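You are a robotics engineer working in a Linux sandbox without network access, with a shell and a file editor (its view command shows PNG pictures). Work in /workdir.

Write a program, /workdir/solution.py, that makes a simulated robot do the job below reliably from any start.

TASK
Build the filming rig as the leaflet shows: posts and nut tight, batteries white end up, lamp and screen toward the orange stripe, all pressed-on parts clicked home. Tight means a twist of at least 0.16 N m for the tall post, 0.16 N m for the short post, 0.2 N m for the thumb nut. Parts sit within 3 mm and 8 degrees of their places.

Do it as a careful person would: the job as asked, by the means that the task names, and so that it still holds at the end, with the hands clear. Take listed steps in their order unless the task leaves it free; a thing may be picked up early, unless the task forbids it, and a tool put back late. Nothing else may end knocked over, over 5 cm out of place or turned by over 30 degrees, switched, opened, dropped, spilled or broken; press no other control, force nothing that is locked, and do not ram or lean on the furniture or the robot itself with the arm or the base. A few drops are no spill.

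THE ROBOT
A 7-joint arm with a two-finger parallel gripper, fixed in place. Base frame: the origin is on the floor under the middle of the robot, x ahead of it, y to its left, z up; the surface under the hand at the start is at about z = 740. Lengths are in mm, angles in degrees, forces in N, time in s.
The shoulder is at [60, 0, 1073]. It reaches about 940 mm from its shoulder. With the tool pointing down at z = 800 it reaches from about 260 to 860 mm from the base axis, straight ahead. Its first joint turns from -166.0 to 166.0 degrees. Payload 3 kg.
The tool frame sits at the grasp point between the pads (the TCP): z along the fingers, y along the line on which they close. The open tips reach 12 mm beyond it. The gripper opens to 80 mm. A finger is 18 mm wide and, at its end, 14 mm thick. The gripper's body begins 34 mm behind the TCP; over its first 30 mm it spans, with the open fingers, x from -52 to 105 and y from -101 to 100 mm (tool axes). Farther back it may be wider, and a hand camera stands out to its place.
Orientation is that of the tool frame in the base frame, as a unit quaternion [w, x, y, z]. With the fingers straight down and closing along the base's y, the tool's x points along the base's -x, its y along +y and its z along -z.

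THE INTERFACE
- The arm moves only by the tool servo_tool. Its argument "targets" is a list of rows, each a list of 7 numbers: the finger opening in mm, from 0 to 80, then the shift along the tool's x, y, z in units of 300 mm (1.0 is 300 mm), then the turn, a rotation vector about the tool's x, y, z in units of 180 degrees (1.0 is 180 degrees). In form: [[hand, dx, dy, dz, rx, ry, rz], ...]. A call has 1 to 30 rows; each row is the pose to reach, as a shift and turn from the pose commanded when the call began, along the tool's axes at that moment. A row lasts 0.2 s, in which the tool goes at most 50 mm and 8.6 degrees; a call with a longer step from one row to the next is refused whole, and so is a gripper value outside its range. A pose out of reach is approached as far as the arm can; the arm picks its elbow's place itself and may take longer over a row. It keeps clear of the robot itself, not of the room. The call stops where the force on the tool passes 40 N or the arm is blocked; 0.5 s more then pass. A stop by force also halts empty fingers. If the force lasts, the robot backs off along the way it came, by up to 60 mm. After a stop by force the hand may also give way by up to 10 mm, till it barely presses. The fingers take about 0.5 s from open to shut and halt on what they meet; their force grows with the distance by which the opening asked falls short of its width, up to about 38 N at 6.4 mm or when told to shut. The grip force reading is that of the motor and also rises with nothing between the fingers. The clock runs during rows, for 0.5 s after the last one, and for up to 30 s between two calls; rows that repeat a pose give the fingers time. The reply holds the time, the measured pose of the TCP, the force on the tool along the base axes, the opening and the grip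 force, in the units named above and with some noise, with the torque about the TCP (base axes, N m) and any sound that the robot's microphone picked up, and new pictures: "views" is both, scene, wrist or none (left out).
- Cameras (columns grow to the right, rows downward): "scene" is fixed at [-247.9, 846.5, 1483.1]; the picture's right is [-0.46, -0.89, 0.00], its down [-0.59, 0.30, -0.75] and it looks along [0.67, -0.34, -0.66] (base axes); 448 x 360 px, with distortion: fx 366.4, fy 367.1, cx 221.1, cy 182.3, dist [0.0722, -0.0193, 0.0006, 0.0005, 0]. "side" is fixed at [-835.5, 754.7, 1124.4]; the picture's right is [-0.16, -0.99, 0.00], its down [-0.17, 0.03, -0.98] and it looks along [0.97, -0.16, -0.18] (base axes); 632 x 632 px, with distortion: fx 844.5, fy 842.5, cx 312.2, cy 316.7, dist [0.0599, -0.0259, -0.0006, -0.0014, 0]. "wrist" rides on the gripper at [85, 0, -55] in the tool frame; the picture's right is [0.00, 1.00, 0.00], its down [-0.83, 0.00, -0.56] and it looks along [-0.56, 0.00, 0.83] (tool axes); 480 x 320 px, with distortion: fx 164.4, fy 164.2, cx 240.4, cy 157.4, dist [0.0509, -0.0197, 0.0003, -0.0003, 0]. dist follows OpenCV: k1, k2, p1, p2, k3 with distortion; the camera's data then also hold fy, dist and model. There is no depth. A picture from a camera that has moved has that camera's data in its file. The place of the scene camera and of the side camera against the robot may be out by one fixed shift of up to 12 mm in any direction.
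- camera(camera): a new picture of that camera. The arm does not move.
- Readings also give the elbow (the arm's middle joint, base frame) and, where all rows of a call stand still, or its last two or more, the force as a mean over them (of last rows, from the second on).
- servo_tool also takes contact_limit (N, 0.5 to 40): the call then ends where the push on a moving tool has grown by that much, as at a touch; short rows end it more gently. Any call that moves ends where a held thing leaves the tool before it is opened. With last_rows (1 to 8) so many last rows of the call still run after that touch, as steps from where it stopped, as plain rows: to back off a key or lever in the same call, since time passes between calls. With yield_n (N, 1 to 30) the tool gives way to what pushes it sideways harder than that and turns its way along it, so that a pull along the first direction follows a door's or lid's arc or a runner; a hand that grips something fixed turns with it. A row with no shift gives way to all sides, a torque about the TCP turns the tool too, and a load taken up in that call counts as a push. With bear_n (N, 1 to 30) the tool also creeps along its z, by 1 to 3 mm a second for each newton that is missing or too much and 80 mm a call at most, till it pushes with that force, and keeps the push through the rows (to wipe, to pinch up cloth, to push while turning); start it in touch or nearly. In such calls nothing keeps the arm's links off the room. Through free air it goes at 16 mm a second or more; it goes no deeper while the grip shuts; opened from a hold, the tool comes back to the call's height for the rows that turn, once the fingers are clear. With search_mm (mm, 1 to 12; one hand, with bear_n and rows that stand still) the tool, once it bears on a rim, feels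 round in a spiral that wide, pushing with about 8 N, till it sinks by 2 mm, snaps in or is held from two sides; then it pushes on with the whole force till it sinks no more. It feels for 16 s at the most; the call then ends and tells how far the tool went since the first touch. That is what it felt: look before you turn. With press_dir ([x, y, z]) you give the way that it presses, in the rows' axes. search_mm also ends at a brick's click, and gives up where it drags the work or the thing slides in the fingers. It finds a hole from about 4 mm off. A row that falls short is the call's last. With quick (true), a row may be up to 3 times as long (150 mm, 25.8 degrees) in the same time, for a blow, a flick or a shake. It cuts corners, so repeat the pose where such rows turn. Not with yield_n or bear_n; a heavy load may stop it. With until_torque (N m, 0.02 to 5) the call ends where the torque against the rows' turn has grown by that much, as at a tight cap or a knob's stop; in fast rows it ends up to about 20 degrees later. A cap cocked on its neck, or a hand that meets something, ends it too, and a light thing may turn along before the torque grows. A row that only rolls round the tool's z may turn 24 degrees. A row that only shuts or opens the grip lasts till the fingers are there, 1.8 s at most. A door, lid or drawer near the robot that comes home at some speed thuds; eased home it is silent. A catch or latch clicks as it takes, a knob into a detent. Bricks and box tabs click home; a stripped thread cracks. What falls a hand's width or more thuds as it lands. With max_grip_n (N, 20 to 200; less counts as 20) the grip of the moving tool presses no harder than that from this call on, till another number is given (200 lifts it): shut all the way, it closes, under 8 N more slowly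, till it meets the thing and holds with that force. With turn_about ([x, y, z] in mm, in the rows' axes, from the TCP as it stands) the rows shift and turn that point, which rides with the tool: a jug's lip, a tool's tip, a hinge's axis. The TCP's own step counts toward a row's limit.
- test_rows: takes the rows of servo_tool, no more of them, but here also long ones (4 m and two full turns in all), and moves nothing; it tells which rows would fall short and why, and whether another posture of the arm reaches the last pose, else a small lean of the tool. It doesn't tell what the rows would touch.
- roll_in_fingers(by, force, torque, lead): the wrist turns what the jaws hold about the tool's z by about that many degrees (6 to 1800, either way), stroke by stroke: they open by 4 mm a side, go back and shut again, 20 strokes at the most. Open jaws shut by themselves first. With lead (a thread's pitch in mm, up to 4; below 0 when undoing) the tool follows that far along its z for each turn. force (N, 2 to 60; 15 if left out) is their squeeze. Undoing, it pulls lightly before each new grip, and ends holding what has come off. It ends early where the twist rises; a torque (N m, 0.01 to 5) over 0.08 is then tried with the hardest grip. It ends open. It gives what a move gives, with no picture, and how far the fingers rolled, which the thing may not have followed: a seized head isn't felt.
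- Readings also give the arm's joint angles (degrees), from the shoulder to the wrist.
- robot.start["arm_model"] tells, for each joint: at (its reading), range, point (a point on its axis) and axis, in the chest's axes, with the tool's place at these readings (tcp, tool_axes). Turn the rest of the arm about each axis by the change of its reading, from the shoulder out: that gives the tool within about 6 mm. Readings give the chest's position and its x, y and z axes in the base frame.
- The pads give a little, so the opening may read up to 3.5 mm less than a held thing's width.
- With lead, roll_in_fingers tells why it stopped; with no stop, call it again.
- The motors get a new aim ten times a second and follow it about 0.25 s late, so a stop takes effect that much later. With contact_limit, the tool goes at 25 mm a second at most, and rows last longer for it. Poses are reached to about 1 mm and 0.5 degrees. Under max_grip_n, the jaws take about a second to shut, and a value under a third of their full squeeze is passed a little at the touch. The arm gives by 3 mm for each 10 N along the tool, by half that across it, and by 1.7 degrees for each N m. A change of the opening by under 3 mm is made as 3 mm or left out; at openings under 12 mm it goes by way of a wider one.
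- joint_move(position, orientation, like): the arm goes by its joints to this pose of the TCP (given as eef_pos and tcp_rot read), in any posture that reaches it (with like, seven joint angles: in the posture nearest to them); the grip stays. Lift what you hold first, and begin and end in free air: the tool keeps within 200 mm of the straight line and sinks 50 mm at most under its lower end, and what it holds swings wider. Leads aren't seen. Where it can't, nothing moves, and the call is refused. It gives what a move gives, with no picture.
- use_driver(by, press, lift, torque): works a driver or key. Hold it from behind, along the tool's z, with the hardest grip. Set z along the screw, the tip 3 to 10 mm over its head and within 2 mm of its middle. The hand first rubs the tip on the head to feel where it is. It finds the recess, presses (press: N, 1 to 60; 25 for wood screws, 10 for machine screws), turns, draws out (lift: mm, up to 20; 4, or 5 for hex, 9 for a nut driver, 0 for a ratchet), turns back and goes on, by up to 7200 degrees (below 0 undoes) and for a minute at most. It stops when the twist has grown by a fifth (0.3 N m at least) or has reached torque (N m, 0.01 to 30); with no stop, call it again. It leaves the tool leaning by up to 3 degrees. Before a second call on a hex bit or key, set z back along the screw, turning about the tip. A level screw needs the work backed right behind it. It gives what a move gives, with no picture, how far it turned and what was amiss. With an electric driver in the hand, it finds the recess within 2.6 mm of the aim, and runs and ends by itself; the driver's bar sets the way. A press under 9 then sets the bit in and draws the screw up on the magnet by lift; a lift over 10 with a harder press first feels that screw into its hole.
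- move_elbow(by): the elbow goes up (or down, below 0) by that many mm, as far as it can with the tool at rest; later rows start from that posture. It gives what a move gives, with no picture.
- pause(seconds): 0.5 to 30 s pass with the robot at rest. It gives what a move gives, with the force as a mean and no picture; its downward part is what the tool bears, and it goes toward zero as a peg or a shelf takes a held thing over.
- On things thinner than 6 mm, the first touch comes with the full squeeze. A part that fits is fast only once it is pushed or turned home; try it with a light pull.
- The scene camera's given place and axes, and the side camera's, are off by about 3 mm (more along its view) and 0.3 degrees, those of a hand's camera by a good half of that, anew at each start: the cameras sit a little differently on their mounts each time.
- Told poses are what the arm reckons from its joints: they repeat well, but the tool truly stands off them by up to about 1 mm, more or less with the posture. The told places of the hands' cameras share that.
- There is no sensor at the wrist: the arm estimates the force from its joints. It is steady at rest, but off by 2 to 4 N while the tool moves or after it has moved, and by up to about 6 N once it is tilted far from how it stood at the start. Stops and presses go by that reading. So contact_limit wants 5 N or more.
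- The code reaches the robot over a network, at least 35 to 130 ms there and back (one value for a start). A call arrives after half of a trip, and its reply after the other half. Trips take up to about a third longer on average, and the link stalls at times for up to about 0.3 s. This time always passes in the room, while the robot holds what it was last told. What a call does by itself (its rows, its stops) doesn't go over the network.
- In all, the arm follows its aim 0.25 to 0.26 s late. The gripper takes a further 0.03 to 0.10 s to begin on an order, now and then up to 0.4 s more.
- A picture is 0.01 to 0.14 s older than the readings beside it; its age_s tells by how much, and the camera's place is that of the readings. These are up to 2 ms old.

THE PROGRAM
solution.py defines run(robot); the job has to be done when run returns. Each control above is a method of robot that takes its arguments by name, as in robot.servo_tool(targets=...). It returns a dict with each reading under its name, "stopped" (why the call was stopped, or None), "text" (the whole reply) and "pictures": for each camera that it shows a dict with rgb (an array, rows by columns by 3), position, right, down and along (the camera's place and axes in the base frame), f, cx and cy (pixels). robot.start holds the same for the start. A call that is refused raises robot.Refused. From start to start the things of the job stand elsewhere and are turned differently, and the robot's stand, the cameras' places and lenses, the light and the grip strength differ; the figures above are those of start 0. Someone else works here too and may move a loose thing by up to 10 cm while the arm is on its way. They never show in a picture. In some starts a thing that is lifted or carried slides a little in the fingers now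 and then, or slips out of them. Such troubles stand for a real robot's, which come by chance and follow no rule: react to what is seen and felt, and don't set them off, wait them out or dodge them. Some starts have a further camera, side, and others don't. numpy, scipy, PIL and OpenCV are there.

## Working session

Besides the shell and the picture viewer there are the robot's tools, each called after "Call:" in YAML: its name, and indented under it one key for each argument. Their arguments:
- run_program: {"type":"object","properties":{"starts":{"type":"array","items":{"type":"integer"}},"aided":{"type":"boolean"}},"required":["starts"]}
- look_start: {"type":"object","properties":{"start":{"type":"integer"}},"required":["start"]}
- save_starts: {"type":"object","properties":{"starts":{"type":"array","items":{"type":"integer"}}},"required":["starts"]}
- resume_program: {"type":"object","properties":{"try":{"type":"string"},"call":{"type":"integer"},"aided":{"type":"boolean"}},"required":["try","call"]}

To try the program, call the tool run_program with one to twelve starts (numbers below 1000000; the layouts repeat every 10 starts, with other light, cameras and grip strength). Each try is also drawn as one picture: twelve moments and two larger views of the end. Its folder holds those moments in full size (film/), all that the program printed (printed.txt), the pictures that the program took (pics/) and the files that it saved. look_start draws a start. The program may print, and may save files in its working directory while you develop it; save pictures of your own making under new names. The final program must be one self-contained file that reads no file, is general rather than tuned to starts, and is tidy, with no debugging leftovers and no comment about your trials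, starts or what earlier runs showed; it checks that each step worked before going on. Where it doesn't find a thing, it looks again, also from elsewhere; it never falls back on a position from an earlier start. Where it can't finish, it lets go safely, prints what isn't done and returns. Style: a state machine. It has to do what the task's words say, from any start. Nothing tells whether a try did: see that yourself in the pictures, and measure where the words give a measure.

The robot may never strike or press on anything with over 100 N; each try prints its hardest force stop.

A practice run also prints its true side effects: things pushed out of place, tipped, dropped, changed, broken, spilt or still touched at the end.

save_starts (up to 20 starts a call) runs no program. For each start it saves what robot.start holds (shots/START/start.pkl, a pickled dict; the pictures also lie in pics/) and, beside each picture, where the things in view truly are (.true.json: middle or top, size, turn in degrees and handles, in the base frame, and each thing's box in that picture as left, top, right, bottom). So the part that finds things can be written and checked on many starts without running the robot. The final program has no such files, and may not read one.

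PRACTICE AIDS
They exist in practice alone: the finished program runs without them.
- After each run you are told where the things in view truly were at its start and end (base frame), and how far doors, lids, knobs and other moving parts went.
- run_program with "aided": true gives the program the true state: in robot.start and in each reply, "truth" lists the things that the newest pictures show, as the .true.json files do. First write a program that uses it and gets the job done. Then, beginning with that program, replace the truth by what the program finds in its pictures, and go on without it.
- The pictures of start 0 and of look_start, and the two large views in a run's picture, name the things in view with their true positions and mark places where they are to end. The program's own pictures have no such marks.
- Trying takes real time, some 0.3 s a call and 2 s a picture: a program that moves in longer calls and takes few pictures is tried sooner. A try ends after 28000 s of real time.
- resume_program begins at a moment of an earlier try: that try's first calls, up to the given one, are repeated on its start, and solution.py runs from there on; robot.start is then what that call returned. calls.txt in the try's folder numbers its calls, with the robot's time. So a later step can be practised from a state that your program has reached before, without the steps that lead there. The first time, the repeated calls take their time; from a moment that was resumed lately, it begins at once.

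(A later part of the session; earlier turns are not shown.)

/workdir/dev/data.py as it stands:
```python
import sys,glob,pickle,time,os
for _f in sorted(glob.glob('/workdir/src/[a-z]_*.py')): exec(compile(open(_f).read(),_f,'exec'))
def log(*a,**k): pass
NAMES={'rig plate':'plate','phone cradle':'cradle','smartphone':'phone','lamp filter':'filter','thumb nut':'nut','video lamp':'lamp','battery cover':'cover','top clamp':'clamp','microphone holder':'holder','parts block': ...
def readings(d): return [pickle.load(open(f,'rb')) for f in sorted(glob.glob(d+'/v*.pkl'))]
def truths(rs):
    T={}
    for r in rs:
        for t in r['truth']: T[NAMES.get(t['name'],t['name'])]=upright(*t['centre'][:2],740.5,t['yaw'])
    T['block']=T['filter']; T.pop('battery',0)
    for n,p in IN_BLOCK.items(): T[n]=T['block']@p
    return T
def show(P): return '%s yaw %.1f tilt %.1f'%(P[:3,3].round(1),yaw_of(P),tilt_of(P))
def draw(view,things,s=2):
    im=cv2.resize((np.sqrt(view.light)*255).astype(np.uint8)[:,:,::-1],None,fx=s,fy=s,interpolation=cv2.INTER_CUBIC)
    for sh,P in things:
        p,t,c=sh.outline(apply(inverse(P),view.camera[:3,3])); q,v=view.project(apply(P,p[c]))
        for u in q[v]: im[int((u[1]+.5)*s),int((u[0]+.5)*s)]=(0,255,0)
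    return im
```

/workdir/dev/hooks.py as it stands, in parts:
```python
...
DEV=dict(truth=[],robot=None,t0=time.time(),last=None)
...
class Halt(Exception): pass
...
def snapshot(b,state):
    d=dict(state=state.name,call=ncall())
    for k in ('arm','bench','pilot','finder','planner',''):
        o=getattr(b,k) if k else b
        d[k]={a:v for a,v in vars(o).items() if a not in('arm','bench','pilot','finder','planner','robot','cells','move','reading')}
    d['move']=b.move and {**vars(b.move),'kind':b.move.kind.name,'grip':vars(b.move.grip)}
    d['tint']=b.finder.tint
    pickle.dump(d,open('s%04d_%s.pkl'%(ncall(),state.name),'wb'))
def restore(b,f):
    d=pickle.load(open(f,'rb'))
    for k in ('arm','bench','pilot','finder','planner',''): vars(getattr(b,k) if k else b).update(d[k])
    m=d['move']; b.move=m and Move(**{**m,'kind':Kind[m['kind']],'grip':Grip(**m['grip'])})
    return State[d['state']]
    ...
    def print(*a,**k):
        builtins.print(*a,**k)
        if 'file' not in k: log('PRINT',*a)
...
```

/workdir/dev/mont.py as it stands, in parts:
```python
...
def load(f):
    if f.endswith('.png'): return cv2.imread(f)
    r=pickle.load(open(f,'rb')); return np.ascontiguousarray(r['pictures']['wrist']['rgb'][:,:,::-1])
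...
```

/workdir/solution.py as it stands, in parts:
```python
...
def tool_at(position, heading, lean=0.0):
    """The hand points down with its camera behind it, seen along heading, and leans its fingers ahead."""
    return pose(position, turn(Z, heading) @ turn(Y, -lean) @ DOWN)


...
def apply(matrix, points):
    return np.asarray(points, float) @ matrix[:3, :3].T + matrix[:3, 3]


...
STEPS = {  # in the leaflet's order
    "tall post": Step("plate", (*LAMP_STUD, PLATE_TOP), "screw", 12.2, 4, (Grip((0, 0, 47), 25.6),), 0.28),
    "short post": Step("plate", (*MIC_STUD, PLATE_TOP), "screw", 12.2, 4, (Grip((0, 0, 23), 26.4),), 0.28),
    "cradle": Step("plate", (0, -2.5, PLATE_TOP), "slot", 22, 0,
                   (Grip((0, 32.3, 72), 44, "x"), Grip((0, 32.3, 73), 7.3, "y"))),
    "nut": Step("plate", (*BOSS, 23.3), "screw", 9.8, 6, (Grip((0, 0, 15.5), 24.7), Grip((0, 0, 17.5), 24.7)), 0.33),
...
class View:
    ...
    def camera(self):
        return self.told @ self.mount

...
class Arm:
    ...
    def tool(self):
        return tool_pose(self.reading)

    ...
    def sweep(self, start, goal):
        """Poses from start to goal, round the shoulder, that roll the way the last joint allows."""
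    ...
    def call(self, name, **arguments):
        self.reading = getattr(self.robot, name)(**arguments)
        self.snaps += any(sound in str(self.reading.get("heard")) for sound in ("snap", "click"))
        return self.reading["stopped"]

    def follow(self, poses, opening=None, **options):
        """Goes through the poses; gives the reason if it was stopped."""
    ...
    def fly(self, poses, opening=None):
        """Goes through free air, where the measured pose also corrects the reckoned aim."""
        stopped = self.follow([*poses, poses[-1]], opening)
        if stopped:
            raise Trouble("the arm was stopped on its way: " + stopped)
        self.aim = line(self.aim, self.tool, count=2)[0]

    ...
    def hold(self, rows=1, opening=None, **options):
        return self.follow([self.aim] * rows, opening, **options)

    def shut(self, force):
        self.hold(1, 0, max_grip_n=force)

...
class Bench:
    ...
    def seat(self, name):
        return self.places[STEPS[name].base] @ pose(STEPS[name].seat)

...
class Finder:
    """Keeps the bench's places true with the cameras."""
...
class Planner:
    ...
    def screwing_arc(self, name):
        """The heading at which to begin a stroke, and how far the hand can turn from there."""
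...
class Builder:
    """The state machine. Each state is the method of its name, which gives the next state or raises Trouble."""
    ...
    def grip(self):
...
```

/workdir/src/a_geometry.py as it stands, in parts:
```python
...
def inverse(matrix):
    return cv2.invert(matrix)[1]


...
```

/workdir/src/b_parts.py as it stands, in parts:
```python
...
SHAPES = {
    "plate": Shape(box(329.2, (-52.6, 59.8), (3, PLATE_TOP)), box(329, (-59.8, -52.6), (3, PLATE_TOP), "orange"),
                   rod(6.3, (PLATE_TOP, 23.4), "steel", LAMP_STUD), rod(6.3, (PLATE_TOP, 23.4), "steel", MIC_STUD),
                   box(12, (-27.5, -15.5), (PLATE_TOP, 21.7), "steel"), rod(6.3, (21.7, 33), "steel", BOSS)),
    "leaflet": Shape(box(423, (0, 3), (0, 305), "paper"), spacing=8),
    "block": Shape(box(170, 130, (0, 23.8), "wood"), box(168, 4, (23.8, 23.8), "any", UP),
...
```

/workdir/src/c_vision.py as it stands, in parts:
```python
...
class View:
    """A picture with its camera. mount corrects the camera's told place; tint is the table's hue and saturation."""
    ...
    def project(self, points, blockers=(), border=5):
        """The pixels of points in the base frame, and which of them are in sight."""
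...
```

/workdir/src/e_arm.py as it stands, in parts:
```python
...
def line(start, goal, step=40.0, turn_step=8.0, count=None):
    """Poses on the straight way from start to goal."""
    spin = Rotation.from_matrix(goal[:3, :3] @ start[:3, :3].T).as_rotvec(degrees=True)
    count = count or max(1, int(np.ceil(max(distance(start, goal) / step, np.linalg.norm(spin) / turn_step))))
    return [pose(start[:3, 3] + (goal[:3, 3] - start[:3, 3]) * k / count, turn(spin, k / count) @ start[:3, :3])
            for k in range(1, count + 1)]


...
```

```bash
cd /workdir; cat runs/027_start7/log.txt | cut -c1-150; grep -v wound runs/027_start1/log.txt | cut -c1-150 | head -60
```

```text
#17 search plate 0.49 0.28 0.22 0.20 0.29 ERR(-0.2 -1.5 1.0 y-0.2)
#17 search leaflet 0.61 0.13 0.15 0.06 0.09 
#31 mount [ 1.55  1.07 -3.58] table 740.13
#31 search block 0.12 0.40 0.04 0.04 0.03 
#31 search lamp 0.00 0.00 0.00 0.00 0.00 ERR(285.0 -199.6 0.7 y16.0)
#31 search cradle 0.52 0.16 0.04 0.06 0.04 ERR(1.0 0.6 -0.2 y-0.7)
#31 search nut 0.31 0.00 0.00 0.00 0.00 ERR(1.1 0.1 0.2)
#31 search short post 0.68 0.04 0.03 0.09 0.02 ERR(-0.7 -0.4 -0.2)
#31 search holder 0.71 0.00 0.00 0.00 0.24 ERR(0.2 -0.0 0.7)
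#31 search cover 0.50 0.52 0.00 0.00 0.00 ERR(0.6 0.4 0.0 y-0.9)
#31 search windscreen 0.49 0.08 0.08 0.11 0.12 ERR(-0.8 -0.6 -0.1)
#31 search clamp 0.45 0.34 0.01 0.01 0.00 ERR(0.5 -0.2 0.2 y-0.8)
#31 search tall post 0.51 0.10 0.00 0.00 0.00 ERR(1.3 2.1 0.4)
#31 mount [ 1.72  1.17 -3.16] table 740.34
#31 == PLAN tall post real 41s sim 60
#38 search lamp 0.64 0.01 0.00 0.00 0.00 ERR(1.3 0.7 0.9 y0.6)
#38 MOVE MOUNT tall post (0, 0, 47) lean 0 {}
#40 refit tall post s0.46 n174 c0.96 d(0.1 -1.4 0.0|0.0 0.0 -0.0) ERR(1.4 0.1 0.6)
#46 gripped 25.1 [-0.3 -0.  -0.6] [-1. -1.  1.]
#48 held tall post s0.47 n101 c0.92 d(2.4 0.3 -2.1|-0.2 -1.1 -0.0) ERR(-0.8 -0.7 2.4) was ERR(1.3 0.1 0.3)
#50 held tall post s0.62 n100 c0.94 d(1.4 0.0 -1.5|-0.1 -1.2 -0.0) ERR(-2.5 -1.7 3.8 t1/1) was ERR(-1.4 -1.2 2.3 t1/0)
#50 refit plate s0.71 n157 c0.92 d(-0.2 0.0 -0.0|-0.0 -0.0 0.1) ERR(0.2 0.1 1.3 y-0.2)
#54 lowered [-0.4  0.2 14.1] [-2.  0.  0.]
#55 searched [-1.3 -1.   7. ] [-4. -2.  5.] stopped in row 5: it sank and bears again, or is held from two sides; 
#59 wound 150 0 [ 1.8 -0.5  4. ] [-2. -1. -2.] 2 None
#61 wound 300 0 [ 1.6 -0.3  3.3] [-2. -0. -1.] 2 None
#63 wound 450 0 [ 1.2 -0.3  2.7] [-0. -2.  1.] 2 None
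#65 wound 600 0 [ 1.4 -0.4  2.2] [-2. -0.  0.] 2 None
#67 wound 750 0 [ 0.9 -0.4  1.4] [-2. -1. -0.] 2 None
#69 wound 900 0 [ 0.7 -0.3  1.6] [-3. -0.  0.] 2 None
#71 wound 1050 0 [ 1.7 -0.4  0.4] [-0.  1. -1.] 2 None
#73 wound 1072 1 [0.3 0.1 1.2] [-3. -1. -1.] 2 the twist at the wrist rose to the torque asked for
#75 wound 1073 2 [-0.5  0.2  0.3] [-2. -1. -1.] 2 the twist at the wrist rose to the torque asked for
#81 refit plate s0.61 n509 c0.95 d(-0.1 0.2 0.0|-0.0 0.0 -0.3) ERR(-0.9 -0.7 1.3 y-0.5)
#81 CHECK tall post s0.52 n273 c0.92 d(-0.4 0.5 -1.0|0.0 -0.0 0.0) ERR(1.2 -0.4 -1.1)
#81 == PLAN short post real 116s sim 249
#81 MOVE MOUNT short post (0, 0, 23) lean 15 {'lean': 5}
#83 refit short post s0.62 n112 c0.35 d(0.1 0.3 0.0|-0.0 -0.0 0.0) ERR(-0.1 0.3 0.0)
#87 refit short post s0.69 n241 c0.60 d(-0.0 0.0 -0.0|-0.0 -0.0 -0.0) ERR(-0.3 0.0 0.0)
#87 == PLAN short post real 123s sim 264
#87 MOVE MOUNT short post (0, 0, 23) lean 15 {'lean': 5}
#90 refit short post s0.60 n114 c0.37 d(0.2 0.3 -0.0|-0.0 -0.0 0.0) ERR(-0.0 0.3 0.0)
#96 gripped 25.1 [ 0.4 -0.2  0. ] [-2. -0.  0.]
#98 held short post s0.62 n71 c0.64 d(-1.6 0.6 0.1|0.1 0.3 0.0) ERR(1.5 0.2 -0.9) was ERR(0.1 -0.4 -0.4)
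#100 held short post s0.51 n70 c0.67 d(-0.3 0.2 0.4|0.0 -0.5 0.0) ERR(1.7 0.4 -1.3) was ERR(1.6 0.2 -0.9)
#100 refit plate s0.70 n181 c0.76 d(0.5 0.9 -0.0|-0.0 0.0 0.2) ERR(-0.4 0.2 1.3 y-0.3)
#105 lowered [ 1.1 -0.7  3.6] [ 2.  0. -0.]
#116 wound 150 0 [ 0.8 -1.8  3.6] [-1. -0.  0.] 2 None
#118 wound 300 0 [ 0.8 -1.9  3.4] [-1.  0.  1.] 2 None
#120 wound 450 0 [ 1.3 -2.   3.1] [ 0. -0.  1.] 2 None
#122 wound 600 0 [ 1.8 -2.3  2. ] [-1. -0.  1.] 2 None
#124 wound 750 0 [ 1.4 -2.1  1.9] [-2. -0.  0.] 2 None
#126 wound 900 0 [ 1.2 -1.7  1.4] [-1. -1. -1.] 2 None
#128 wound 1050 0 [ 2.  -2.   1.8] [-2. -1. -3.] 2 None
#130 wound 1062 1 [-0.1 -0.5  0.3] [-2. -0. -1.] 2 the twist at the wrist rose to the torque asked for
#132 wound 1064 2 [-0.3 -0.8 -0.2] [-1. -0.  1.] 2 the twist at the wrist rose to the torque asked for
#138 refit plate s0.59 n697 c0.70 d(-0.1 -0.4 -0.0|0.0 0.0 0.1) ERR(-0.4 -0.2 1.3 y-0.2)
#138 CHECK short post s0.57 n183 c0.61 d(-0.1 0.6 -1.0|-0.0 0.0 -0.0) ERR(1.3 -0.1 -0.8)
#138 == PLAN cradle real 197s sim 433
#138 MOVE MOUNT cradle (0, 32.3, 72) lean 0 {}
#140 refit cradle s0.82 n285 c0.79 d(0.1 -0.1 -0.0|-0.0 0.0 0.2) ERR(0.9 0.2 -0.0 y-0.5)
#146 gripped 43.7 [ 0.4 -0.1 -0.6] [-1. -1.  3.]
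#148 held cradle s0.75 n254 c0.74 d(0.2 0.7 -0.2|-0.1 0.1 -0.3) ERR(1.0 -0.1 0.1 y-0.2) was ERR(1.2 -0.7 -0.1 y-0.4)
#150 held cradle s0.57 n254 c0.90 d(-0.1 -0.0 -0.0|0.1 -0.1 0.1) ERR(1.0 0.0 0.7 y-0.1) was ERR(0.8 0.1 0.8 y0.0)
#150 refit plate s0.65 n524 c0.84 d(0.2 -0.3 0.0|0.0 0.0 -0.0) ERR(-0.2 -0.5 1.3 y-0.2)
#155 lowered [-0.3  0.1  0.3] [-1. -0.  2.]
#161 refit plate s0.62 n1327 c0.88 d(-0.2 0.0 -0.0|0.0 -0.0 0.0) ERR(-0.4 -0.5 1.3 y-0.2)
#161 CHECK cradle s0.54 n590 c0.85 d(-0.0 -0.2 -0.3|0.0 -0.0 -0.2) ERR(0.2 0.6 -0.1 y-0.4)
#161 == PLAN nut real 213s sim 467
#161 MOVE MOUNT nut (0, 0, 15.5) lean 0 {'table': 3}
#163 refit nut s0.00 n72 c0.00 d(-0.3 0.1 -0.0|-0.0 -0.0 0.0) ERR(19.9 80.1 0.4)
#167 refit nut s0.00 n135 c0.00 d(-0.0 -0.1 -0.0|0.0 -0.0 0.0) ERR(20.2 79.9 0.4)
#173 search nut 0.33 0.00 0.00 0.00 0.00 ERR(0.9 -0.3 0.4)
#173 == PLAN nut real 225s sim 488
#173 MOVE MOUNT nut (0, 0, 15.5) lean 0 {'table': 3}
#175 refit nut s0.66 n72 c0.58 d(-0.7 0.2 -0.0|0.0 0.0 -0.0) ERR(0.2 -0.1 0.4)
#181 gripped 23.9 [ 0.4  0.1 -0.1] [-2. -1.  0.]
#183 held nut s0.92 n29 c0.70 d(-1.0 0.1 0.4|-0.0 -1.7 -0.0) ERR(0.8 0.7 -0.6 t0/2) was ERR(-0.1 -0.0 -0.2)
#185 held nut s0.85 n33 c0.74 d(-0.0 -0.1 0.4|0.0 0.3 0.0) ERR(-0.6 0.2 -1.1 t2/0) was ERR(-0.7 0.1 -0.7 t2/0)
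#185 refit plate s0.46 n467 c0.89 d(0.1 -0.3 0.0|-0.0 -0.0 -0.1) ERR(-0.3 -0.8 1.3 y-0.3)
#190 lowered [-0.1 -0.3  9.2] [-2. -0.  1.]
#193 wound 69 0 [ 0.1 -0.7  6.2] [-1. -0. -0.] 2 None
#195 wound 138 0 [ 0.1 -0.8  5.4] [-1.  1. -1.] 2 None
#197 wound 207 0 [ 0.5 -0.2  5.4] [-2. -0.  0.] 2 None
#199 wound 276 0 [-0.2 -0.7  5. ] [-1. -0. -1.] 2 None
#201 wound 345 0 [ 0.1 -0.5  5.4] [-2.  0.  0.] 2 None
#203 wound 414 0 [ 0.3 -0.8  4.3] [-1. -1.  1.] 2 None
#205 wound 483 0 [-0.4 -0.4  4.7] [-1. -0.  1.] 2 None
#207 wound 552 0 [ 0.5 -0.8  4.5] [-2.  1.  1.] 2 None
#209 wound 621 0 [ 0.6 -0.9  4.3] [-2. -1.  1.] 2 None
#211 wound 690 0 [-0.1 -0.4  3.5] [-1. -0.  0.] 2 None
#213 wound 759 0 [-0.4 -0.4  4.2] [-0. -0. -0.] 2 None
#215 wound 828 0 [ 0.6 -1.1  3.4] [-0.  0.  0.] 2 None
#217 wound 897 0 [ 0.1 -0.6  2.9] [-1.  1. -0.] 2 None
#219 wound 966 0 [ 0.1 -0.5  3.2] [-0. -0.  0.] 2 None
#221 wound 1035 0 [-0.3 -0.1  2.8] [-1. -1. -1.] 2 None
#223 wound 1104 0 [ 0.  -0.5  2.5] [-1. -1. -0.] 2 None
#225 wound 1173 0 [-0.1 -0.3  2.3] [-2.  1.  1.] 2 None
#227 wound 1242 0 [ 0.  -0.2  1.9] [ 0. -1. -2.] 2 None
#229 wound 1311 0 [ 0.  -0.4  2.2] [ 0. -2.  0.] 2 None
#231 wound 1380 0 [-1.   0.5  1.5] [-1. -2.  1.] 2 None
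#233 wound 1449 0 [ 0.3 -0.7  2.1] [-1. -0. -1.] 2 None
#235 wound 1518 0 [ 0.1 -0.5  0.8] [-2. -1.  0.] 2 None
#237 wound 1587 0 [ 0.3 -0.6  1.5] [-1. -1.  1.] 2 None
#239 wound 1656 0 [-0.1 -0.7  1.2] [-1. -0.  1.] 2 None
#241 wound 1725 0 [ 0.2 -0.6  0.6] [-1.  0.  0.] 2 None
#243 wound 1794 0 [ 0.  -0.8  0.5] [-1. -1. -0.] 2 None
#245 wound 1863 0 [-0.3 -0.2 -0. ] [-3. -1. -0.] 2 None
#247 wound 1932 0 [ 0.3 -0.8  0.1] [-1. -1. -1.] 2 None
#249 wound 2001 0 [-0.2 -0.3  0.2] [-0.  0.  0.] 2 None
#251 wound 2070 0 [-0.1 -0.4  0.7] [-2. -0. -0.] 2 None
#253 wound 2139 0 [-0.5 -0.1  0.2] [-1. -1. -1.] 2 None
#255 wound 2208 0 [-0.1 -0.2  0.6] [-1. -1. -0.] 2 None
#257 wound 2277 0 [-0.4 -0.2 -0.3] [-2. -1.  0.] 2 None
#259 wound 2346 0 [-0.6 -0.   1. ] [-0.  1. -1.] 2 None
#261 wound 2415 0 [ 1.5 -0.5 -0.2] [-1. -0. -0.] 2 None
#263 wound 2484 0 [-0.8  0.4  0.7] [-1. -0. -1.] 2 None
#265 wound 2553 0 [-0.5 -0.5  0.4] [-2. -1.  0.] 2 None
#267 wound 2622 0 [ 0.1 -0.3  0.6] [-1. -1. -1.] 2 None
#269 wound 2691 0 [-0.5 -0.1  0.4] [-1. -0. -0.] 2 None
#271 wound 2760 0 [-0.3 -0.3  0.7] [-3. -1.  1.] 2 None
#273 wound 2829 0 [-0.7 -0.1  0.4] [-1. -0. -1.] 2 None
#275 wound 2898 0 [-0.8 -0.  -0.2] [-1. -1.  0.] 2 None
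#277 wound 2967 0 [-0.6 -0.3  0.5] [-1.  1.  0.] 2 None
#279 wound 3036 0 [-0.1 -0.5  0.5] [-1. -0.  1.] 2 None
#281 wound 3105 0 [-0.2 -0.9  1.1] [-1. -1. -2.] 2 None
#283 wound 3174 0 [-0.1 -0.4 -0.2] [-1. -1.  0.] 2 None
#285 wound 3243 0 [-0.7 -0.   0.8] [-1. -0. -1.] 2 None
#287 wound 3312 0 [-0.9 -0.   0.4] [-2.  0. -1.] 2 None
#289 wound 3381 0 [-0.2 -0.5  0.2] [-2.  1.  1.] 2 None
#291 wound 3450 0 [-0.7 -0.1  0.8] [-1. -1. -0.] 2 None
#291 PRINT nut, screw: the nut does not get tight
#291 == RECOVER nut real 532s sim 1033
#291 PRINT halted
#17 search plate 0.53 0.22 0.12 0.09 0.22 ERR(-3.6 2.0 1.0 y0.3)
#17 search leaflet 0.78 0.18 0.19 0.19 0.18 
#33 mount [ 0.69  0.65 -2.59] table 740.71
#33 search block 0.13 0.04 0.13 0.03 0.00 
#33 search lamp 0.00 0.00 0.00 0.00 0.00 ERR(189.3 136.2 1.3 y22.0)
#33 search cradle 0.47 0.18 0.05 0.04 0.04 ERR(-2.0 1.2 0.4 y-0.4)
#33 search nut 0.44 0.01 0.00 0.00 0.00 ERR(0.0 0.7 0.8)
#33 search short post 0.34 0.05 0.06 0.07 0.04 ERR(-0.1 0.3 0.4)
#33 search holder 0.66 0.22 0.00 0.18 0.00 ERR(0.7 1.2 1.3)
#33 search cover 0.46 0.50 0.00 0.00 0.00 ERR(-1.5 1.3 0.6 y-0.6)
#33 search windscreen 0.40 0.10 0.13 0.13 0.08 ERR(-0.9 1.1 0.5)
#33 search clamp 0.52 0.42 0.21 0.21 0.09 ERR(-0.7 1.1 0.8 y0.2)
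#33 search tall post 0.72 0.18 0.00 0.05 0.13 ERR(-1.9 0.9 1.0)
#33 mount [ 0.7   0.7  -1.86] table 740.59
#33 == PLAN tall post real 49s sim 68
#54 search block 0.14 0.07 0.46 0.07 0.06 
#54 search lamp 0.00 0.00 0.00 0.00 0.00 ERR(313.2 60.2 1.2 y12.0)
#54 MOVE DRAG plate (-135, 10.5, 28) lean 30 {'itself': 4, 'lean': 5, 'way': 5, 'spin': 8}
#56 refit plate s0.76 n138 c0.91 d(0.2 -1.4 -0.0|-0.0 0.0 -0.2) ERR(-0.7 -0.3 1.6 y0.1)
#60 gripped 7.4 [ 0.1  0.2 -0.1] [-0. -0.  4.]
#61 slid None [-2. 11.  2.] 7.2
#68 refit plate s0.74 n593 c0.85 d(-0.8 4.0 -0.0|-0.0 -0.0 -1.5) ERR(-0.7 1.0 1.6 y-0.3)
#68 == PLAN tall post real 84s sim 158
#88 search lamp 0.00 0.00 0.00 0.00 0.00 ERR(325.2 48.2 1.2 y12.0)
#88 MOVE MOUNT tall post (0, 0, 47) lean 8 {'lean': 3}
#90 refit tall post s0.44 n178 c0.96 d(-0.5 1.0 0.0|-0.0 0.0 -0.0) ERR(-1.3 2.3 0.9)
#93 gripped 25.4 [-0.1 -0.3 -0.2] [-1.  0.  2.]
#95 held tall post s0.76 n92 c0.91 d(1.9 0.3 -2.3|-0.1 2.2 0.0) ERR(-0.9 0.1 2.4 t0/2) was ERR(-0.5 2.7 0.4)
#97 held tall post s0.69 n94 c0.88 d(-0.4 0.0 0.6|-0.1 0.1 0.0) ERR(-0.4 0.6 1.8 t2/0) was ERR(-0.5 0.1 2.3 t2/0)
#97 refit plate s0.80 n116 c0.91 d(-0.1 -0.6 -0.0|-0.0 -0.0 -0.1) ERR(-0.8 0.3 1.6 y-0.4)
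#104 lowered [-0.5 -0.2  5.1] [-1. -1.  4.]
#137 refit plate s0.63 n571 c0.96 d(0.0 -0.1 0.0|-0.0 0.0 0.3) ERR(-0.8 0.2 1.6 y-0.1)
#137 CHECK tall post s0.56 n262 c0.91 d(-0.4 0.0 -0.9|-0.0 0.0 -0.0) ERR(-0.5 0.9 -0.8)
#137 == PLAN short post real 177s sim 366
#157 search lamp 0.00 0.00 0.00 0.00 0.00 ERR(325.2 48.2 1.2 y12.0)
#157 MOVE MOUNT short post (0, 0, 23) lean 0 {}
#159 refit short post s0.70 n127 c0.48 d(0.3 0.3 0.0|-0.0 -0.0 0.0) ERR(-0.1 1.0 0.3)
#165 gripped 24.8 [ 0.1 -0.3  0.5] [-1.  0.  2.]
#167 held short post s0.67 n63 c0.83 d(0.5 0.6 -0.6|0.1 -0.8 -0.0) ERR(-0.2 1.1 0.7) was ERR(0.6 1.0 0.2)
#169 held short post s0.60 n64 c0.88 d(-0.2 0.6 0.7|0.1 0.5 0.0) ERR(0.6 1.6 0.8 t1/0) was ERR(0.9 1.0 1.5 t1/0)
#169 refit plate s0.59 n196 c0.74 d(-0.6 0.8 -0.0|-0.0 0.0 0.1) ERR(-1.3 1.0 1.6 y-0.0)
#175 lowered [-0.  -0.   3.5] [-1. -1.  1.]
#214 PRINT short post, screw: the short post does not get tight
#214 == RECOVER short post real 348s sim 710
#214 PRINT halted
```

```bash
cd /workdir; grep wound runs/027_start1/log.txt | cut -c1-120 | awk 'NR>5'; cut -c1-200 runs/025_start7/printed.txt | head -30; cut -c1-220 runs/024_start7/printed.txt | head -20; sed -n '75,78p' runs/027_start7/calls.txt | cut -c1-200
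```

```text
#125 wound 900 0 [-0.7 -0.9  1.4] [-0. -0.  0.] 2 None
#127 wound 1050 0 [-1.3 -1.1  0.3] [-2.  0.  2.] 2 None
#129 wound 1072 1 [-0.2 -1.1  0.9] [-0.  1.  1.] 2 the twist at the wrist rose to the torque asked for
#131 wound 1073 2 [-0.2 -1.1  0.2] [-1. -0.  2.] 2 the twist at the wrist rose to the torque asked for
#178 wound 150 0 [ 0.8 -1.4  3.3] [-2.  1.  2.] 2 None
#180 wound 300 0 [ 1.1 -1.4  4.1] [-1.  0.  1.] 2 None
#182 wound 450 0 [ 0.6 -1.   2.4] [-2.  0.  2.] 2 None
#184 wound 600 0 [ 1.  -1.2  1.6] [-1. -1.  2.] 2 None
#186 wound 750 0 [ 1.  -1.4  2.3] [-2. -0. -0.] 2 None
#188 wound 900 0 [ 1.3 -1.2  1.3] [-1. -0.  1.] 2 None
#190 wound 1050 0 [ 1.3 -1.3  0.7] [-0.  0.  2.] 2 None
#192 wound 1200 0 [-0.5 -2.   1.6] [ 0. -0.  2.] 2 None
#194 wound 1350 0 [-0.2 -2.   1.6] [-2.  0.  0.] 2 None
#196 wound 1500 0 [-0.2 -1.9  1.5] [-0.  1.  1.] 2 None
#198 wound 1650 0 [ 3.  -1.7  1.1] [-1.  1.  1.] 2 None
#200 wound 1800 0 [ 0.1 -0.3  1.8] [-2. -1.  1.] 2 None
#202 wound 1950 0 [ 1.1 -2.1  1.6] [-3. -0.  2.] 2 None
#204 wound 2100 0 [ 0.6 -1.4  0.3] [-0. -0.  1.] 2 None
#206 wound 2250 0 [-3.7 -5.1  1.9] [-1.  2. -1.] 2 None
#208 wound 2400 0 [-2.7 -4.4  1.2] [-0.  1.  1.] 2 None
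#210 wound 2550 0 [ 2.9 -1.5  1.5] [-1.  0.  1.] 2 None
#212 wound 2700 0 [-3.7 -4.4  1.5] [-2.  0.  1.] 2 None
#214 wound 2850 0 [-2.2 -3.2  1. ] [-1.  1.  1.] 2 None
785 0 1 grip 0.2 mean 0.070 sd 0.09 [-0.02 -0.02 -0.01 -0.09  0.01  0.06  0.15  0.16] {102.0}
785 20 1 grip 21.5 mean 0.148 sd 0.11 [ 0.08  0.13  0.24  0.17  0.2   0.22  0.05 -0.07] {101.0}
785 200 1 grip 34.0 mean 0.152 sd 0.15 [0.22 0.36 0.24 0.25 0.05 0.03 0.07 0.  ] {98.0}
779 20 1 grip 21.4 mean 0.227 sd 0.13 [0.29 0.41 0.35 0.17 0.15 0.16 0.1  0.05] {97.0}
779 200 1 grip 34.2 mean 0.295 sd 0.10 [0.45 0.52 0.39 0.3  0.31 0.3  0.23 0.23] {94.0}
779 200 1 grip 33.8 mean 0.276 sd 0.16 [0.16 0.4  0.51 0.51 0.41 0.26 0.33 0.25] {93.0}
779 200 1 grip 33.5 mean 0.252 sd 0.12 [-0.25  0.35  0.47  0.49  0.38  0.1   0.1   0.24] {92.0}
779 0 -1 grip 0.1 mean 0.073 sd 0.07 [-0.13 -0.03 -0.04  0.04  0.1   0.14  0.18  0.1 ] {92.0}
779 20 -1 grip 17.9 mean -0.036 sd 0.09 [ 0.01 -0.01  0.   -0.15 -0.18 -0.13 -0.17  0.03] {92.0}
touch False
#9 j7 -182 -> -134  5.8s [636.8, 150.8, 784.8] F [-1. -0. -0.] w 38.4 ['fingers rolled: 50.0', 'strokes: 1']
    {(98.0, 764.0), (-91.0, 751.0)}
#13 j7 -176 -> -129  5.8s [636.4, 150.4, 785.0] F [-0.  1. -0.] w 37.6 ['fingers rolled: 50.0', 'strokes: 1']
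    {(48.0, 764.0), (-91.0, 751.0)}
#17 j7 -172 -> -126  6.0s [636.1, 150.6, 785.2] F [-1. -1.  0.] w 38.4 ['fingers rolled: 50.0', 'strokes: 1']
    {(-91.0, 751.0), (-2.0, 764.0)}
#21 j7 -169 -> -123  5.8s [636.5, 150.9, 785.2] F [ 0. -1. -0.] w 38.0 ['fingers rolled: 50.0', 'strokes: 1']
    {(-91.0, 751.0), (-53.0, 763.0)}
#25 j7 -167 -> -122  5.8s [636.9, 150.3, 785.3] F [-2. -0.  0.] w 37.6 ['fingers rolled: 50.0', 'strokes: 1']
    {(-91.0, 751.0), (-102.0, 763.0)}
#29 j7 -165 -> -122  6.1s [635.9, 150.5, 784.4] F [-1. -1. -0.] w 38.4 ['fingers rolled: 50.0', 'strokes: 1']
    {(-152.0, 763.0), (-91.0, 751.0)}
#33 j7 -165 -> -121  5.8s [636.6, 150.9, 785.0] F [-1. -0. -0.] w 38.0 ['fingers rolled: 50.0', 'strokes: 1']
    {(158.0, 763.0), (-91.0, 751.0)}
#37 j7 -166 -> -122  5.8s [636.4, 150.7, 785.1] F [-1. -1. -1.] w 38.0 ['fingers rolled: 50.0', 'strokes: 1']
    {(113.0, 763.0), (-91.0, 751.0)}
#41 j7 -165 -> -139  12.3s [636.2, 150.3, 784.5] F [-2. -0.  1.] w 38.4 ['fingers rolled: 21.0', 'strokes: 2', 'stopped: the twist at the wrist rose to the torque asked for']
    {(103.0, 763.0), (-91.0, 751.0)}
#45 j7 -164 -> -148  14.4s [636.4, 150.3, 784.3] F [-2.  0. -1.] w 37.2 ['fingers rolled: 50.0', 'strokes: 2']
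75 240.0 s roll_in_fingers
76 240.8 s servo_tool
77 242.4 s servo_tool
78 245.9 s servo_tool
```

```bash
cd /workdir; for r in 027_start7 027_start1; do awk '{t=$2; if($4=="roll_in_fingers") printf "%d:%.0f ",$1,t-p; p=t}' runs/$r/calls.txt; echo; done; head -3 runs/027_start7/calls.txt; grep -n "gripper_force\|grip" runs/027_start1/printed.txt | head -3; python3 - <<'EOF'
import pickle,glob
for r in ('027_start7','027_start1'):
    print([ (f[-8:-4],pickle.load(open(f,'rb'))['gripper_force']) for f in sorted(glob.glob('/workdir/runs/%s/v*.pkl'%r)) if pickle.load(open(f,'rb'))['gripper_force']>5])
EOF
```

```text
59:8 61:8 63:8 65:8 67:8 69:8 71:8 73:12 75:11 116:8 118:8 120:8 122:8 124:8 126:8 128:8 130:13 132:12 193:7 195:7 197:7 199:7 201:7 203:7 205:7 207:7 209:7 211:7 213:7 215:7 217:7 219:7 221:7 223:7 225:7 227:7 229:7 231:7 233:7 235:7 237:7 239:7 241:7 243:7 245:7 247:7 249:7 251:7 253:7 255:8 257:8 259:8 261:9 263:8 265:8 267:9 269:8 271:9 273:9 275:9 277:7 279:8 281:9 283:8 285:8 287:8 289:8 291:8 
115:8 117:8 119:9 121:8 123:8 125:8 127:8 129:13 131:13 178:8 180:8 182:8 184:8 186:9 188:8 190:8 192:11 194:10 196:10 198:10 200:10 202:10 204:11 206:11 208:11 210:11 212:10 214:10 
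1 2.6 s servo_tool
2 4.3 s servo_tool
3 4.4 s camera
[('0048', 34.4), ('0050', 34.5), ('0098', 34.0), ('0100', 34.1), ('0148', 34.3), ('0150', 34.2), ('0183', 34.1), ('0185', 34.4)]
[('0095', 44.1), ('0097', 44.3), ('0167', 43.8), ('0169', 43.8)]
```

```bash
cd /workdir; ls runs/027_start1/s0* | tail -4; cat > dev/exp.py <<'EOF'
# python3 dev/exp.py snapshot.pkl body.py : builds a solution that restores a snapshot and runs an experiment(b)
import sys,glob,os
src=''.join(open(f).read() for f in sorted(glob.glob('/workdir/src/[a-z]_*.py')))
out=src+'\n\n'+open('/workdir/dev/hooks.py').read()+open(sys.argv[2]).read()+'''
def run(robot):
    DEV.update(robot=robot); Finder.__init__=lambda s,a,b,p:vars(s).update(arm=a,bench=b,pilot=p)
    b=Builder(robot); restore(b,%r); b.arm.aim=b.arm.tool; experiment(b)
'''%os.path.abspath(sys.argv[1])
open('/workdir/solution.py','w').write(out)
EOF
cat > /tmp/e.py <<'EOF'
def experiment(b):
    arm=b.arm; name='short post'; grip=STEPS[name].grips[0]; point=apply(b.bench.seat(name),grip.point); heading,arc=b.planner.screwing_arc(name)
    def yaw(): return [(q['yaw'],q['centre']) for q in arm.robot.camera(camera='wrist')['truth'] if q['name'] in(name,'rig plate')]
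    print(heading,arc,yaw())
    for f,tq,by in ((15,.28,50),(15,.28,50),(15,.2,50),(15,.2,50),(40,.28,50),(40,.28,50),(40,.2,50),(40,.2,50),(60,.28,150),(60,.2,150),(8,.2,50),(8,.28,50)):
        arm.fly(arm.sweep(arm.aim,tool_at(point,heading)),grip.opening); t=arm.reading['time']
        st=arm.call('roll_in_fingers',by=by,force=f,torque=tq,lead=1.15); arm.aim=arm.tool; r=arm.reading
        print(f,tq,by,'->',r['fingers rolled'],r['strokes'],'%.0fs'%(r['time']-t),(arm.tool[:3,3]-point).round(1),str(st)[:50],r.get('heard'))
    print(yaw())
    for k in range(2):
        arm.fly(arm.sweep(arm.aim,tool_at(point,heading)),grip.opening); m=[]
        if k: arm.shut(200)
        for j in range(1,13): arm.follow([tool_at(point,heading-3*j)]); m.append(arm.reading['moment'][2])
        print(k,np.round(m,2),arm.width,yaw()); arm.hold(1,grip.opening)
EOF
python3 dev/exp.py runs/027_start1/s0176_SCREW.pkl /tmp/e.py
```

```text
runs/027_start1/s0169_INSERT.pkl
runs/027_start1/s0175_RELEASE.pkl
runs/027_start1/s0176_SCREW.pkl
runs/027_start1/s0214_RECOVER.pkl
```

Call:
resume_program:
  try: "027_start1"
  call: 192
  aided: true

```text
start 1: the program ran to its end; ended at 715 s after 57 calls; force stops 0; side effects: none; picture: runs/028_start1/film.png
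truly, at the start (base frame, mm): rig plate middle [515.0, 620.0, 757.0], turned -61.0 degrees; phone cradle middle [151.0, 801.0, 788.0], turned -86.0 degrees; smartphone middle [813.0, 439.0, 781.0], turned -51.0 degrees; microphone middle [772.0, 342.0, 795.0], turned -51.0 degrees; lamp filter middle [775.0, 409.0, 790.0], turned -51.0 degrees; battery middle [703.0, 427.0, 770.0], turned -51.0 degrees; battery middle [734.0, 388.0, 770.0], turned -51.0 degrees; tall post middle [252.0, 750.0, 776.0], turned 121.0 degrees; short post middle [422.0, 368.0, 764.0], turned 156.0 degrees; thumb nut middle [331.0, 487.0, 749.0], turned 156.0 degrees; video lamp middle [378.0, 834.0, 777.0], turned -52.0 degrees; battery cover middle [201.0, 653.0, 749.0], turned -44.0 degrees; top clamp middle [431.0, 498.0, 751.0], turned -63.0 degrees; microphone holder middle [605.0, 401.0, 762.0], turned -29.0 degrees; windscreen middle [710.0, 293.0, 762.0], turned -10.0 degrees
truly, at the end (base frame, mm): rig plate middle [505.0, 585.0, 757.0], turned -50.0 degrees; phone cradle middle [151.0, 801.0, 788.0], turned -86.0 degrees; smartphone middle [813.0, 439.0, 781.0], turned -51.0 degrees; microphone middle [772.0, 342.0, 795.0], turned -51.0 degrees; lamp filter middle [775.0, 409.0, 790.0], turned -51.0 degrees; battery middle [703.0, 427.0, 770.0], turned -51.0 degrees; battery middle [734.0, 388.0, 770.0], turned -51.0 degrees; tall post middle [426.0, 695.0, 788.0], turned 101.0 degrees; short post middle [599.0, 488.0, 775.0], turned 149.0 degrees; thumb nut middle [331.0, 487.0, 749.0], turned 156.0 degrees; video lamp middle [378.0, 834.0, 777.0], turned -52.0 degrees; battery cover middle [201.0, 653.0, 749.0], turned -44.0 degrees; top clamp middle [431.0, 498.0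, 751.0], turned -63.0 degrees; microphone holder middle [605.0, 401.0, 762.0], turned -29.0 degrees; windscreen middle [710.0, 293.0, 762.0], turned -10.0 degrees; parts block middle [775.0, 409.0, 752.0], turned -51.0 degrees
163.23407834714044 150.0 [(-50.0, [505.0, 585.0, 757.0]), (149.0, [599.0, 488.0, 775.0])]
15 0.28 50 -> 50.0 1 8s [ 0.5 -1.3  0.8] None None
15 0.28 50 -> 50.0 1 8s [-0.   1.2 -0.5] None None
15 0.2 50 -> 2.0 2 12s [ 0.1 -1.   0.2] the twist at the wrist rose to the torque asked fo None
15 0.2 50 -> 1.0 2 12s [ 0.3 -0.9  0.6] the twist at the wrist rose to the torque asked fo None
40 0.28 50 -> 0.0 2 12s [-1.2 -0.2 -0.5] the twist at the wrist rose to the torque asked fo None
40 0.28 50 -> 1.0 2 11s [ 0.9 -0.9 -0.8] the twist at the wrist rose to the torque asked fo None
40 0.2 50 -> 1.0 2 12s [-0.5 -0.4  0.2] the twist at the wrist rose to the torque asked fo None
40 0.2 50 -> 0.0 2 11s [ 0.2 -0.4  0.2] the twist at the wrist rose to the torque asked fo None
60 0.28 150 -> 1.0 2 12s [ 0.4 -0.8  0.2] the twist at the wrist rose to the torque asked fo None
60 0.2 150 -> 2.0 2 12s [-0.5 -0.5  0.5] the twist at the wrist rose to the torque asked fo None
8 0.2 50 -> 1.0 2 12s [-1.  -0.3 -0.3] the twist at the wrist rose to the torque asked fo None
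8 0.28 50 -> 50.0 1 8s [ 0.7 -0.1  0.5] None None
[(-50.0, [505.0, 585.0, 757.0]), (153.0, [599.0, 488.0, 775.0])]
0 [-0.06 -0.15 -0.08 -0.04 -0.04  0.05 -0.04 -0.01 -0.06 -0.04  0.07  0.02] 39.2 [(-50.0, [505.0, 585.0, 757.0]), (153.0, [599.0, 488.0, 775.0])]
1 [0.21 0.49 0.35 0.47 0.49 0.31 0.39 0.24 0.23 0.44 0.55 0.45] 25.0 [(-50.0, [505.0, 585.0, 757.0]), (149.0, [599.0, 488.0, 775.0])]
```

```bash
cd /workdir; cat > /tmp/e.py <<'EOF'
def experiment(b):
    arm=b.arm; name='short post'; grip=STEPS[name].grips[0]; point=apply(b.bench.seat(name),grip.point); heading,arc=b.planner.screwing_arc(name)
    def yaw(): return [int(q['yaw']) for q in arm.robot.camera(camera='scene')['truth'] if q['name']==name]
    def mz():
        m=[]
        for k in range(5): arm.call('pause',seconds=.5); m.append(arm.reading['moment'][2])
        return '%.2f'%np.mean(m)
    h=heading-60
    arm.fly(arm.sweep(arm.aim,tool_at(point,h)),grip.opening); arm.shut(200); print('zero',mz(),yaw())
    for d in (2,4,6,9,12,16,25,40,25,16,12,9,6,4,2,0,-2,-4):
        arm.follow(line(arm.aim,tool_at(point,h+d),5,2)); print(d,mz(),yaw(),end=' | ')
    arm.hold(1,grip.opening); print(yaw())
    for f,tq in ((40,.28),(40,.36)):
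        arm.fly(arm.sweep(arm.aim,tool_at(point,h)),grip.opening); arm.shut(200); arm.follow(line(arm.aim,tool_at(point,h+50),5,4)); arm.hold(1,grip.opening); print('loose',yaw())
        for k in range(4):
            arm.fly(arm.sweep(arm.aim,tool_at(point,heading)),grip.opening)
            st=arm.call('roll_in_fingers',by=150,force=f,torque=tq,lead=1.15); arm.aim=arm.tool; r=arm.reading
            print(f,tq,'->',r['fingers rolled'],r['strokes'],str(st)[:20],r.get('heard'),yaw())
EOF
python3 dev/exp.py runs/027_start1/s0176_SCREW.pkl /tmp/e.py
```

```text
(no output)
```

Call:
resume_program:
  try: "027_start1"
  call: 192
  aided: true

```text
start 1: the program ran to its end; ended at 790 s after 170 calls; force stops 0; side effects: none; picture: runs/029_start1/film.png
truly, at the start (base frame, mm): rig plate middle [515.0, 620.0, 757.0], turned -61.0 degrees; phone cradle middle [151.0, 801.0, 788.0], turned -86.0 degrees; smartphone middle [813.0, 439.0, 781.0], turned -51.0 degrees; microphone middle [772.0, 342.0, 795.0], turned -51.0 degrees; lamp filter middle [775.0, 409.0, 790.0], turned -51.0 degrees; battery middle [703.0, 427.0, 770.0], turned -51.0 degrees; battery middle [734.0, 388.0, 770.0], turned -51.0 degrees; tall post middle [252.0, 750.0, 776.0], turned 121.0 degrees; short post middle [422.0, 368.0, 764.0], turned 156.0 degrees; thumb nut middle [331.0, 487.0, 749.0], turned 156.0 degrees; video lamp middle [378.0, 834.0, 777.0], turned -52.0 degrees; battery cover middle [201.0, 653.0, 749.0], turned -44.0 degrees; top clamp middle [431.0, 498.0, 751.0], turned -63.0 degrees; microphone holder middle [605.0, 401.0, 762.0], turned -29.0 degrees; windscreen middle [710.0, 293.0, 762.0], turned -10.0 degrees
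truly, at the end (base frame, mm): rig plate middle [505.0, 585.0, 757.0], turned -50.0 degrees; phone cradle middle [151.0, 801.0, 788.0], turned -86.0 degrees; microphone middle [772.0, 342.0, 795.0], turned -51.0 degrees; battery middle [703.0, 427.0, 770.0], turned -51.0 degrees; tall post middle [426.0, 695.0, 788.0], turned 101.0 degrees; short post middle [599.0, 488.0, 775.0], turned 150.0 degrees; thumb nut middle [331.0, 487.0, 749.0], turned 156.0 degrees; video lamp middle [378.0, 834.0, 777.0], turned -52.0 degrees; battery cover middle [201.0, 653.0, 749.0], turned -44.0 degrees; top clamp middle [431.0, 498.0, 751.0], turned -63.0 degrees; microphone holder middle [605.0, 401.0, 762.0], turned -29.0 degrees; windscreen middle [710.0, 293.0, 762.0], turned -10.0 degrees; parts block middle [775.0, 409.0, 752.0], turned -51.0 degrees; leaflet middle [645.0, 794.0, 873.0], turned -45.0 degrees
zero 0.02 [149]
2 -0.18 [149] | 4 -0.22 [151] | 6 -0.22 [153] | 9 -0.28 [155] | 12 -0.12 [158] | 16 -0.30 [162] | 25 -0.05 [171] | 40 -0.08 [-174] | 25 0.01 [172] | 16 0.20 [163] | 12 0.18 [160] | 9 0.04 [157] | 6 0.17 [154] | 4 0.08 [152] | 2 0.03 [151] | 0 0.23 [149] | -2 0.40 [149] | -4 0.36 [149] | [149]
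loose [-162]
40 0.28 -> 32.0 2 the twist at the wri None [152]
40 0.28 -> 2.0 2 the twist at the wri None [152]
40 0.28 -> 1.0 2 the twist at the wri None [151]
40 0.28 -> 1.0 2 the twist at the wri None [151]
loose [-162]
40 0.36 -> 41.0 2 the twist at the wri None [152]
40 0.36 -> 2.0 2 the twist at the wri None [150]
40 0.36 -> 1.0 2 the twist at the wri None [152]
40 0.36 -> 1.0 2 the twist at the wri None [150]
```

```bash
cd /workdir; cat > dev/ov.py <<'EOF'
# overlay of the model (from the snapshot before the picture) on saved views: python3 dev/ov.py run call[:name] ...
exec(open('/workdir/dev/data.py').read())
def snap(d,c):
    fs=[f for f in sorted(glob.glob(d+'/s*.pkl')) if int(os.path.basename(f)[1:5])<c]; return pickle.load(open(fs[-1],'rb'))
def load(d,c):
    S=snap(d,c); r=pickle.load(open('%s/v%04d.pkl'%(d,c),'rb')); v=View(r,S['finder']['mount'],S['tint']); P=dict(S['bench']['places'])
    if S['pilot']['load']: P[S['pilot']['load'][0]]=v.tool@S['pilot']['load'][1]
    elif S['state']=='CARRY': P[S['move']['name']]=v.tool@inverse(S['move']['grasp'])
    return S,r,v,P
if __name__=='__main__':
    ims=[]
    for a in sys.argv[1:]:
        if '_start' in a: d='runs/'+a; continue
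        c,n=(a.split(':')+[None])[:2]; S,r,v,P=load(d,int(c)); s=4 if n else 1.5
        raw=draw(v,[],s); im=draw(v,[(SHAPES[k],p) for k,p in P.items()],s) if n else raw
        if n:
            u=v.project(apply(P[n],SHAPES[n].middle)[None])[0][0]; x,y=int(np.clip(u[0]-55,0,370)*s),int(np.clip(u[1]-55,0,210)*s)
            im=np.vstack([raw[y:y+440,x:x+440],im[y:y+440,x:x+440]])
        ims.append(im)
    if not n:
        while len(ims)%2: ims.append(ims[0]*0)
        cv2.imwrite('pics/a.png',np.vstack([np.hstack(ims[i:i+2]) for i in range(0,len(ims),2)]))
    else: cv2.imwrite('pics/a.png',np.hstack(ims))
EOF
python3 dev/ov.py 027_start7 "40:tall post" "48:tall post" 027_start1 "90:tall post" "95:tall post"; python3 - <<'EOF'
import pickle
print({t['name']:t['size'] for c in (31,40,163) for t in pickle.load(open('/workdir/runs/027_start7/v%04d.pkl'%c,'rb'))['truth']})
EOF
```

```text
{'rig plate': [330.0, 120.0, 34.0], 'phone cradle': [44.0, 72.0, 96.0], 'smartphone': [147.0, 8.0, 71.0], 'microphone': [20.0, 20.0, 99.0], 'lamp filter': [76.0, 12.0, 88.0], 'battery': [14.0, 14.0, 49.0], 'tall post': [26.0, 26.0, 73.0], 'short post': [26.0, 26.0, 48.0], 'thumb nut': [25.0, 25.0, 19.0], 'video lamp': [84.0, 48.0, 75.0], 'battery cover': [60.0, 24.0, 18.0], 'top clamp': [36.0, 28.0, 22.0], 'microphone holder': [32.0, 32.0, 45.0], 'windscreen': [38.0, 38.0, 44.0], 'leaflet': [420.0, 193.0, 265.0]}
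```

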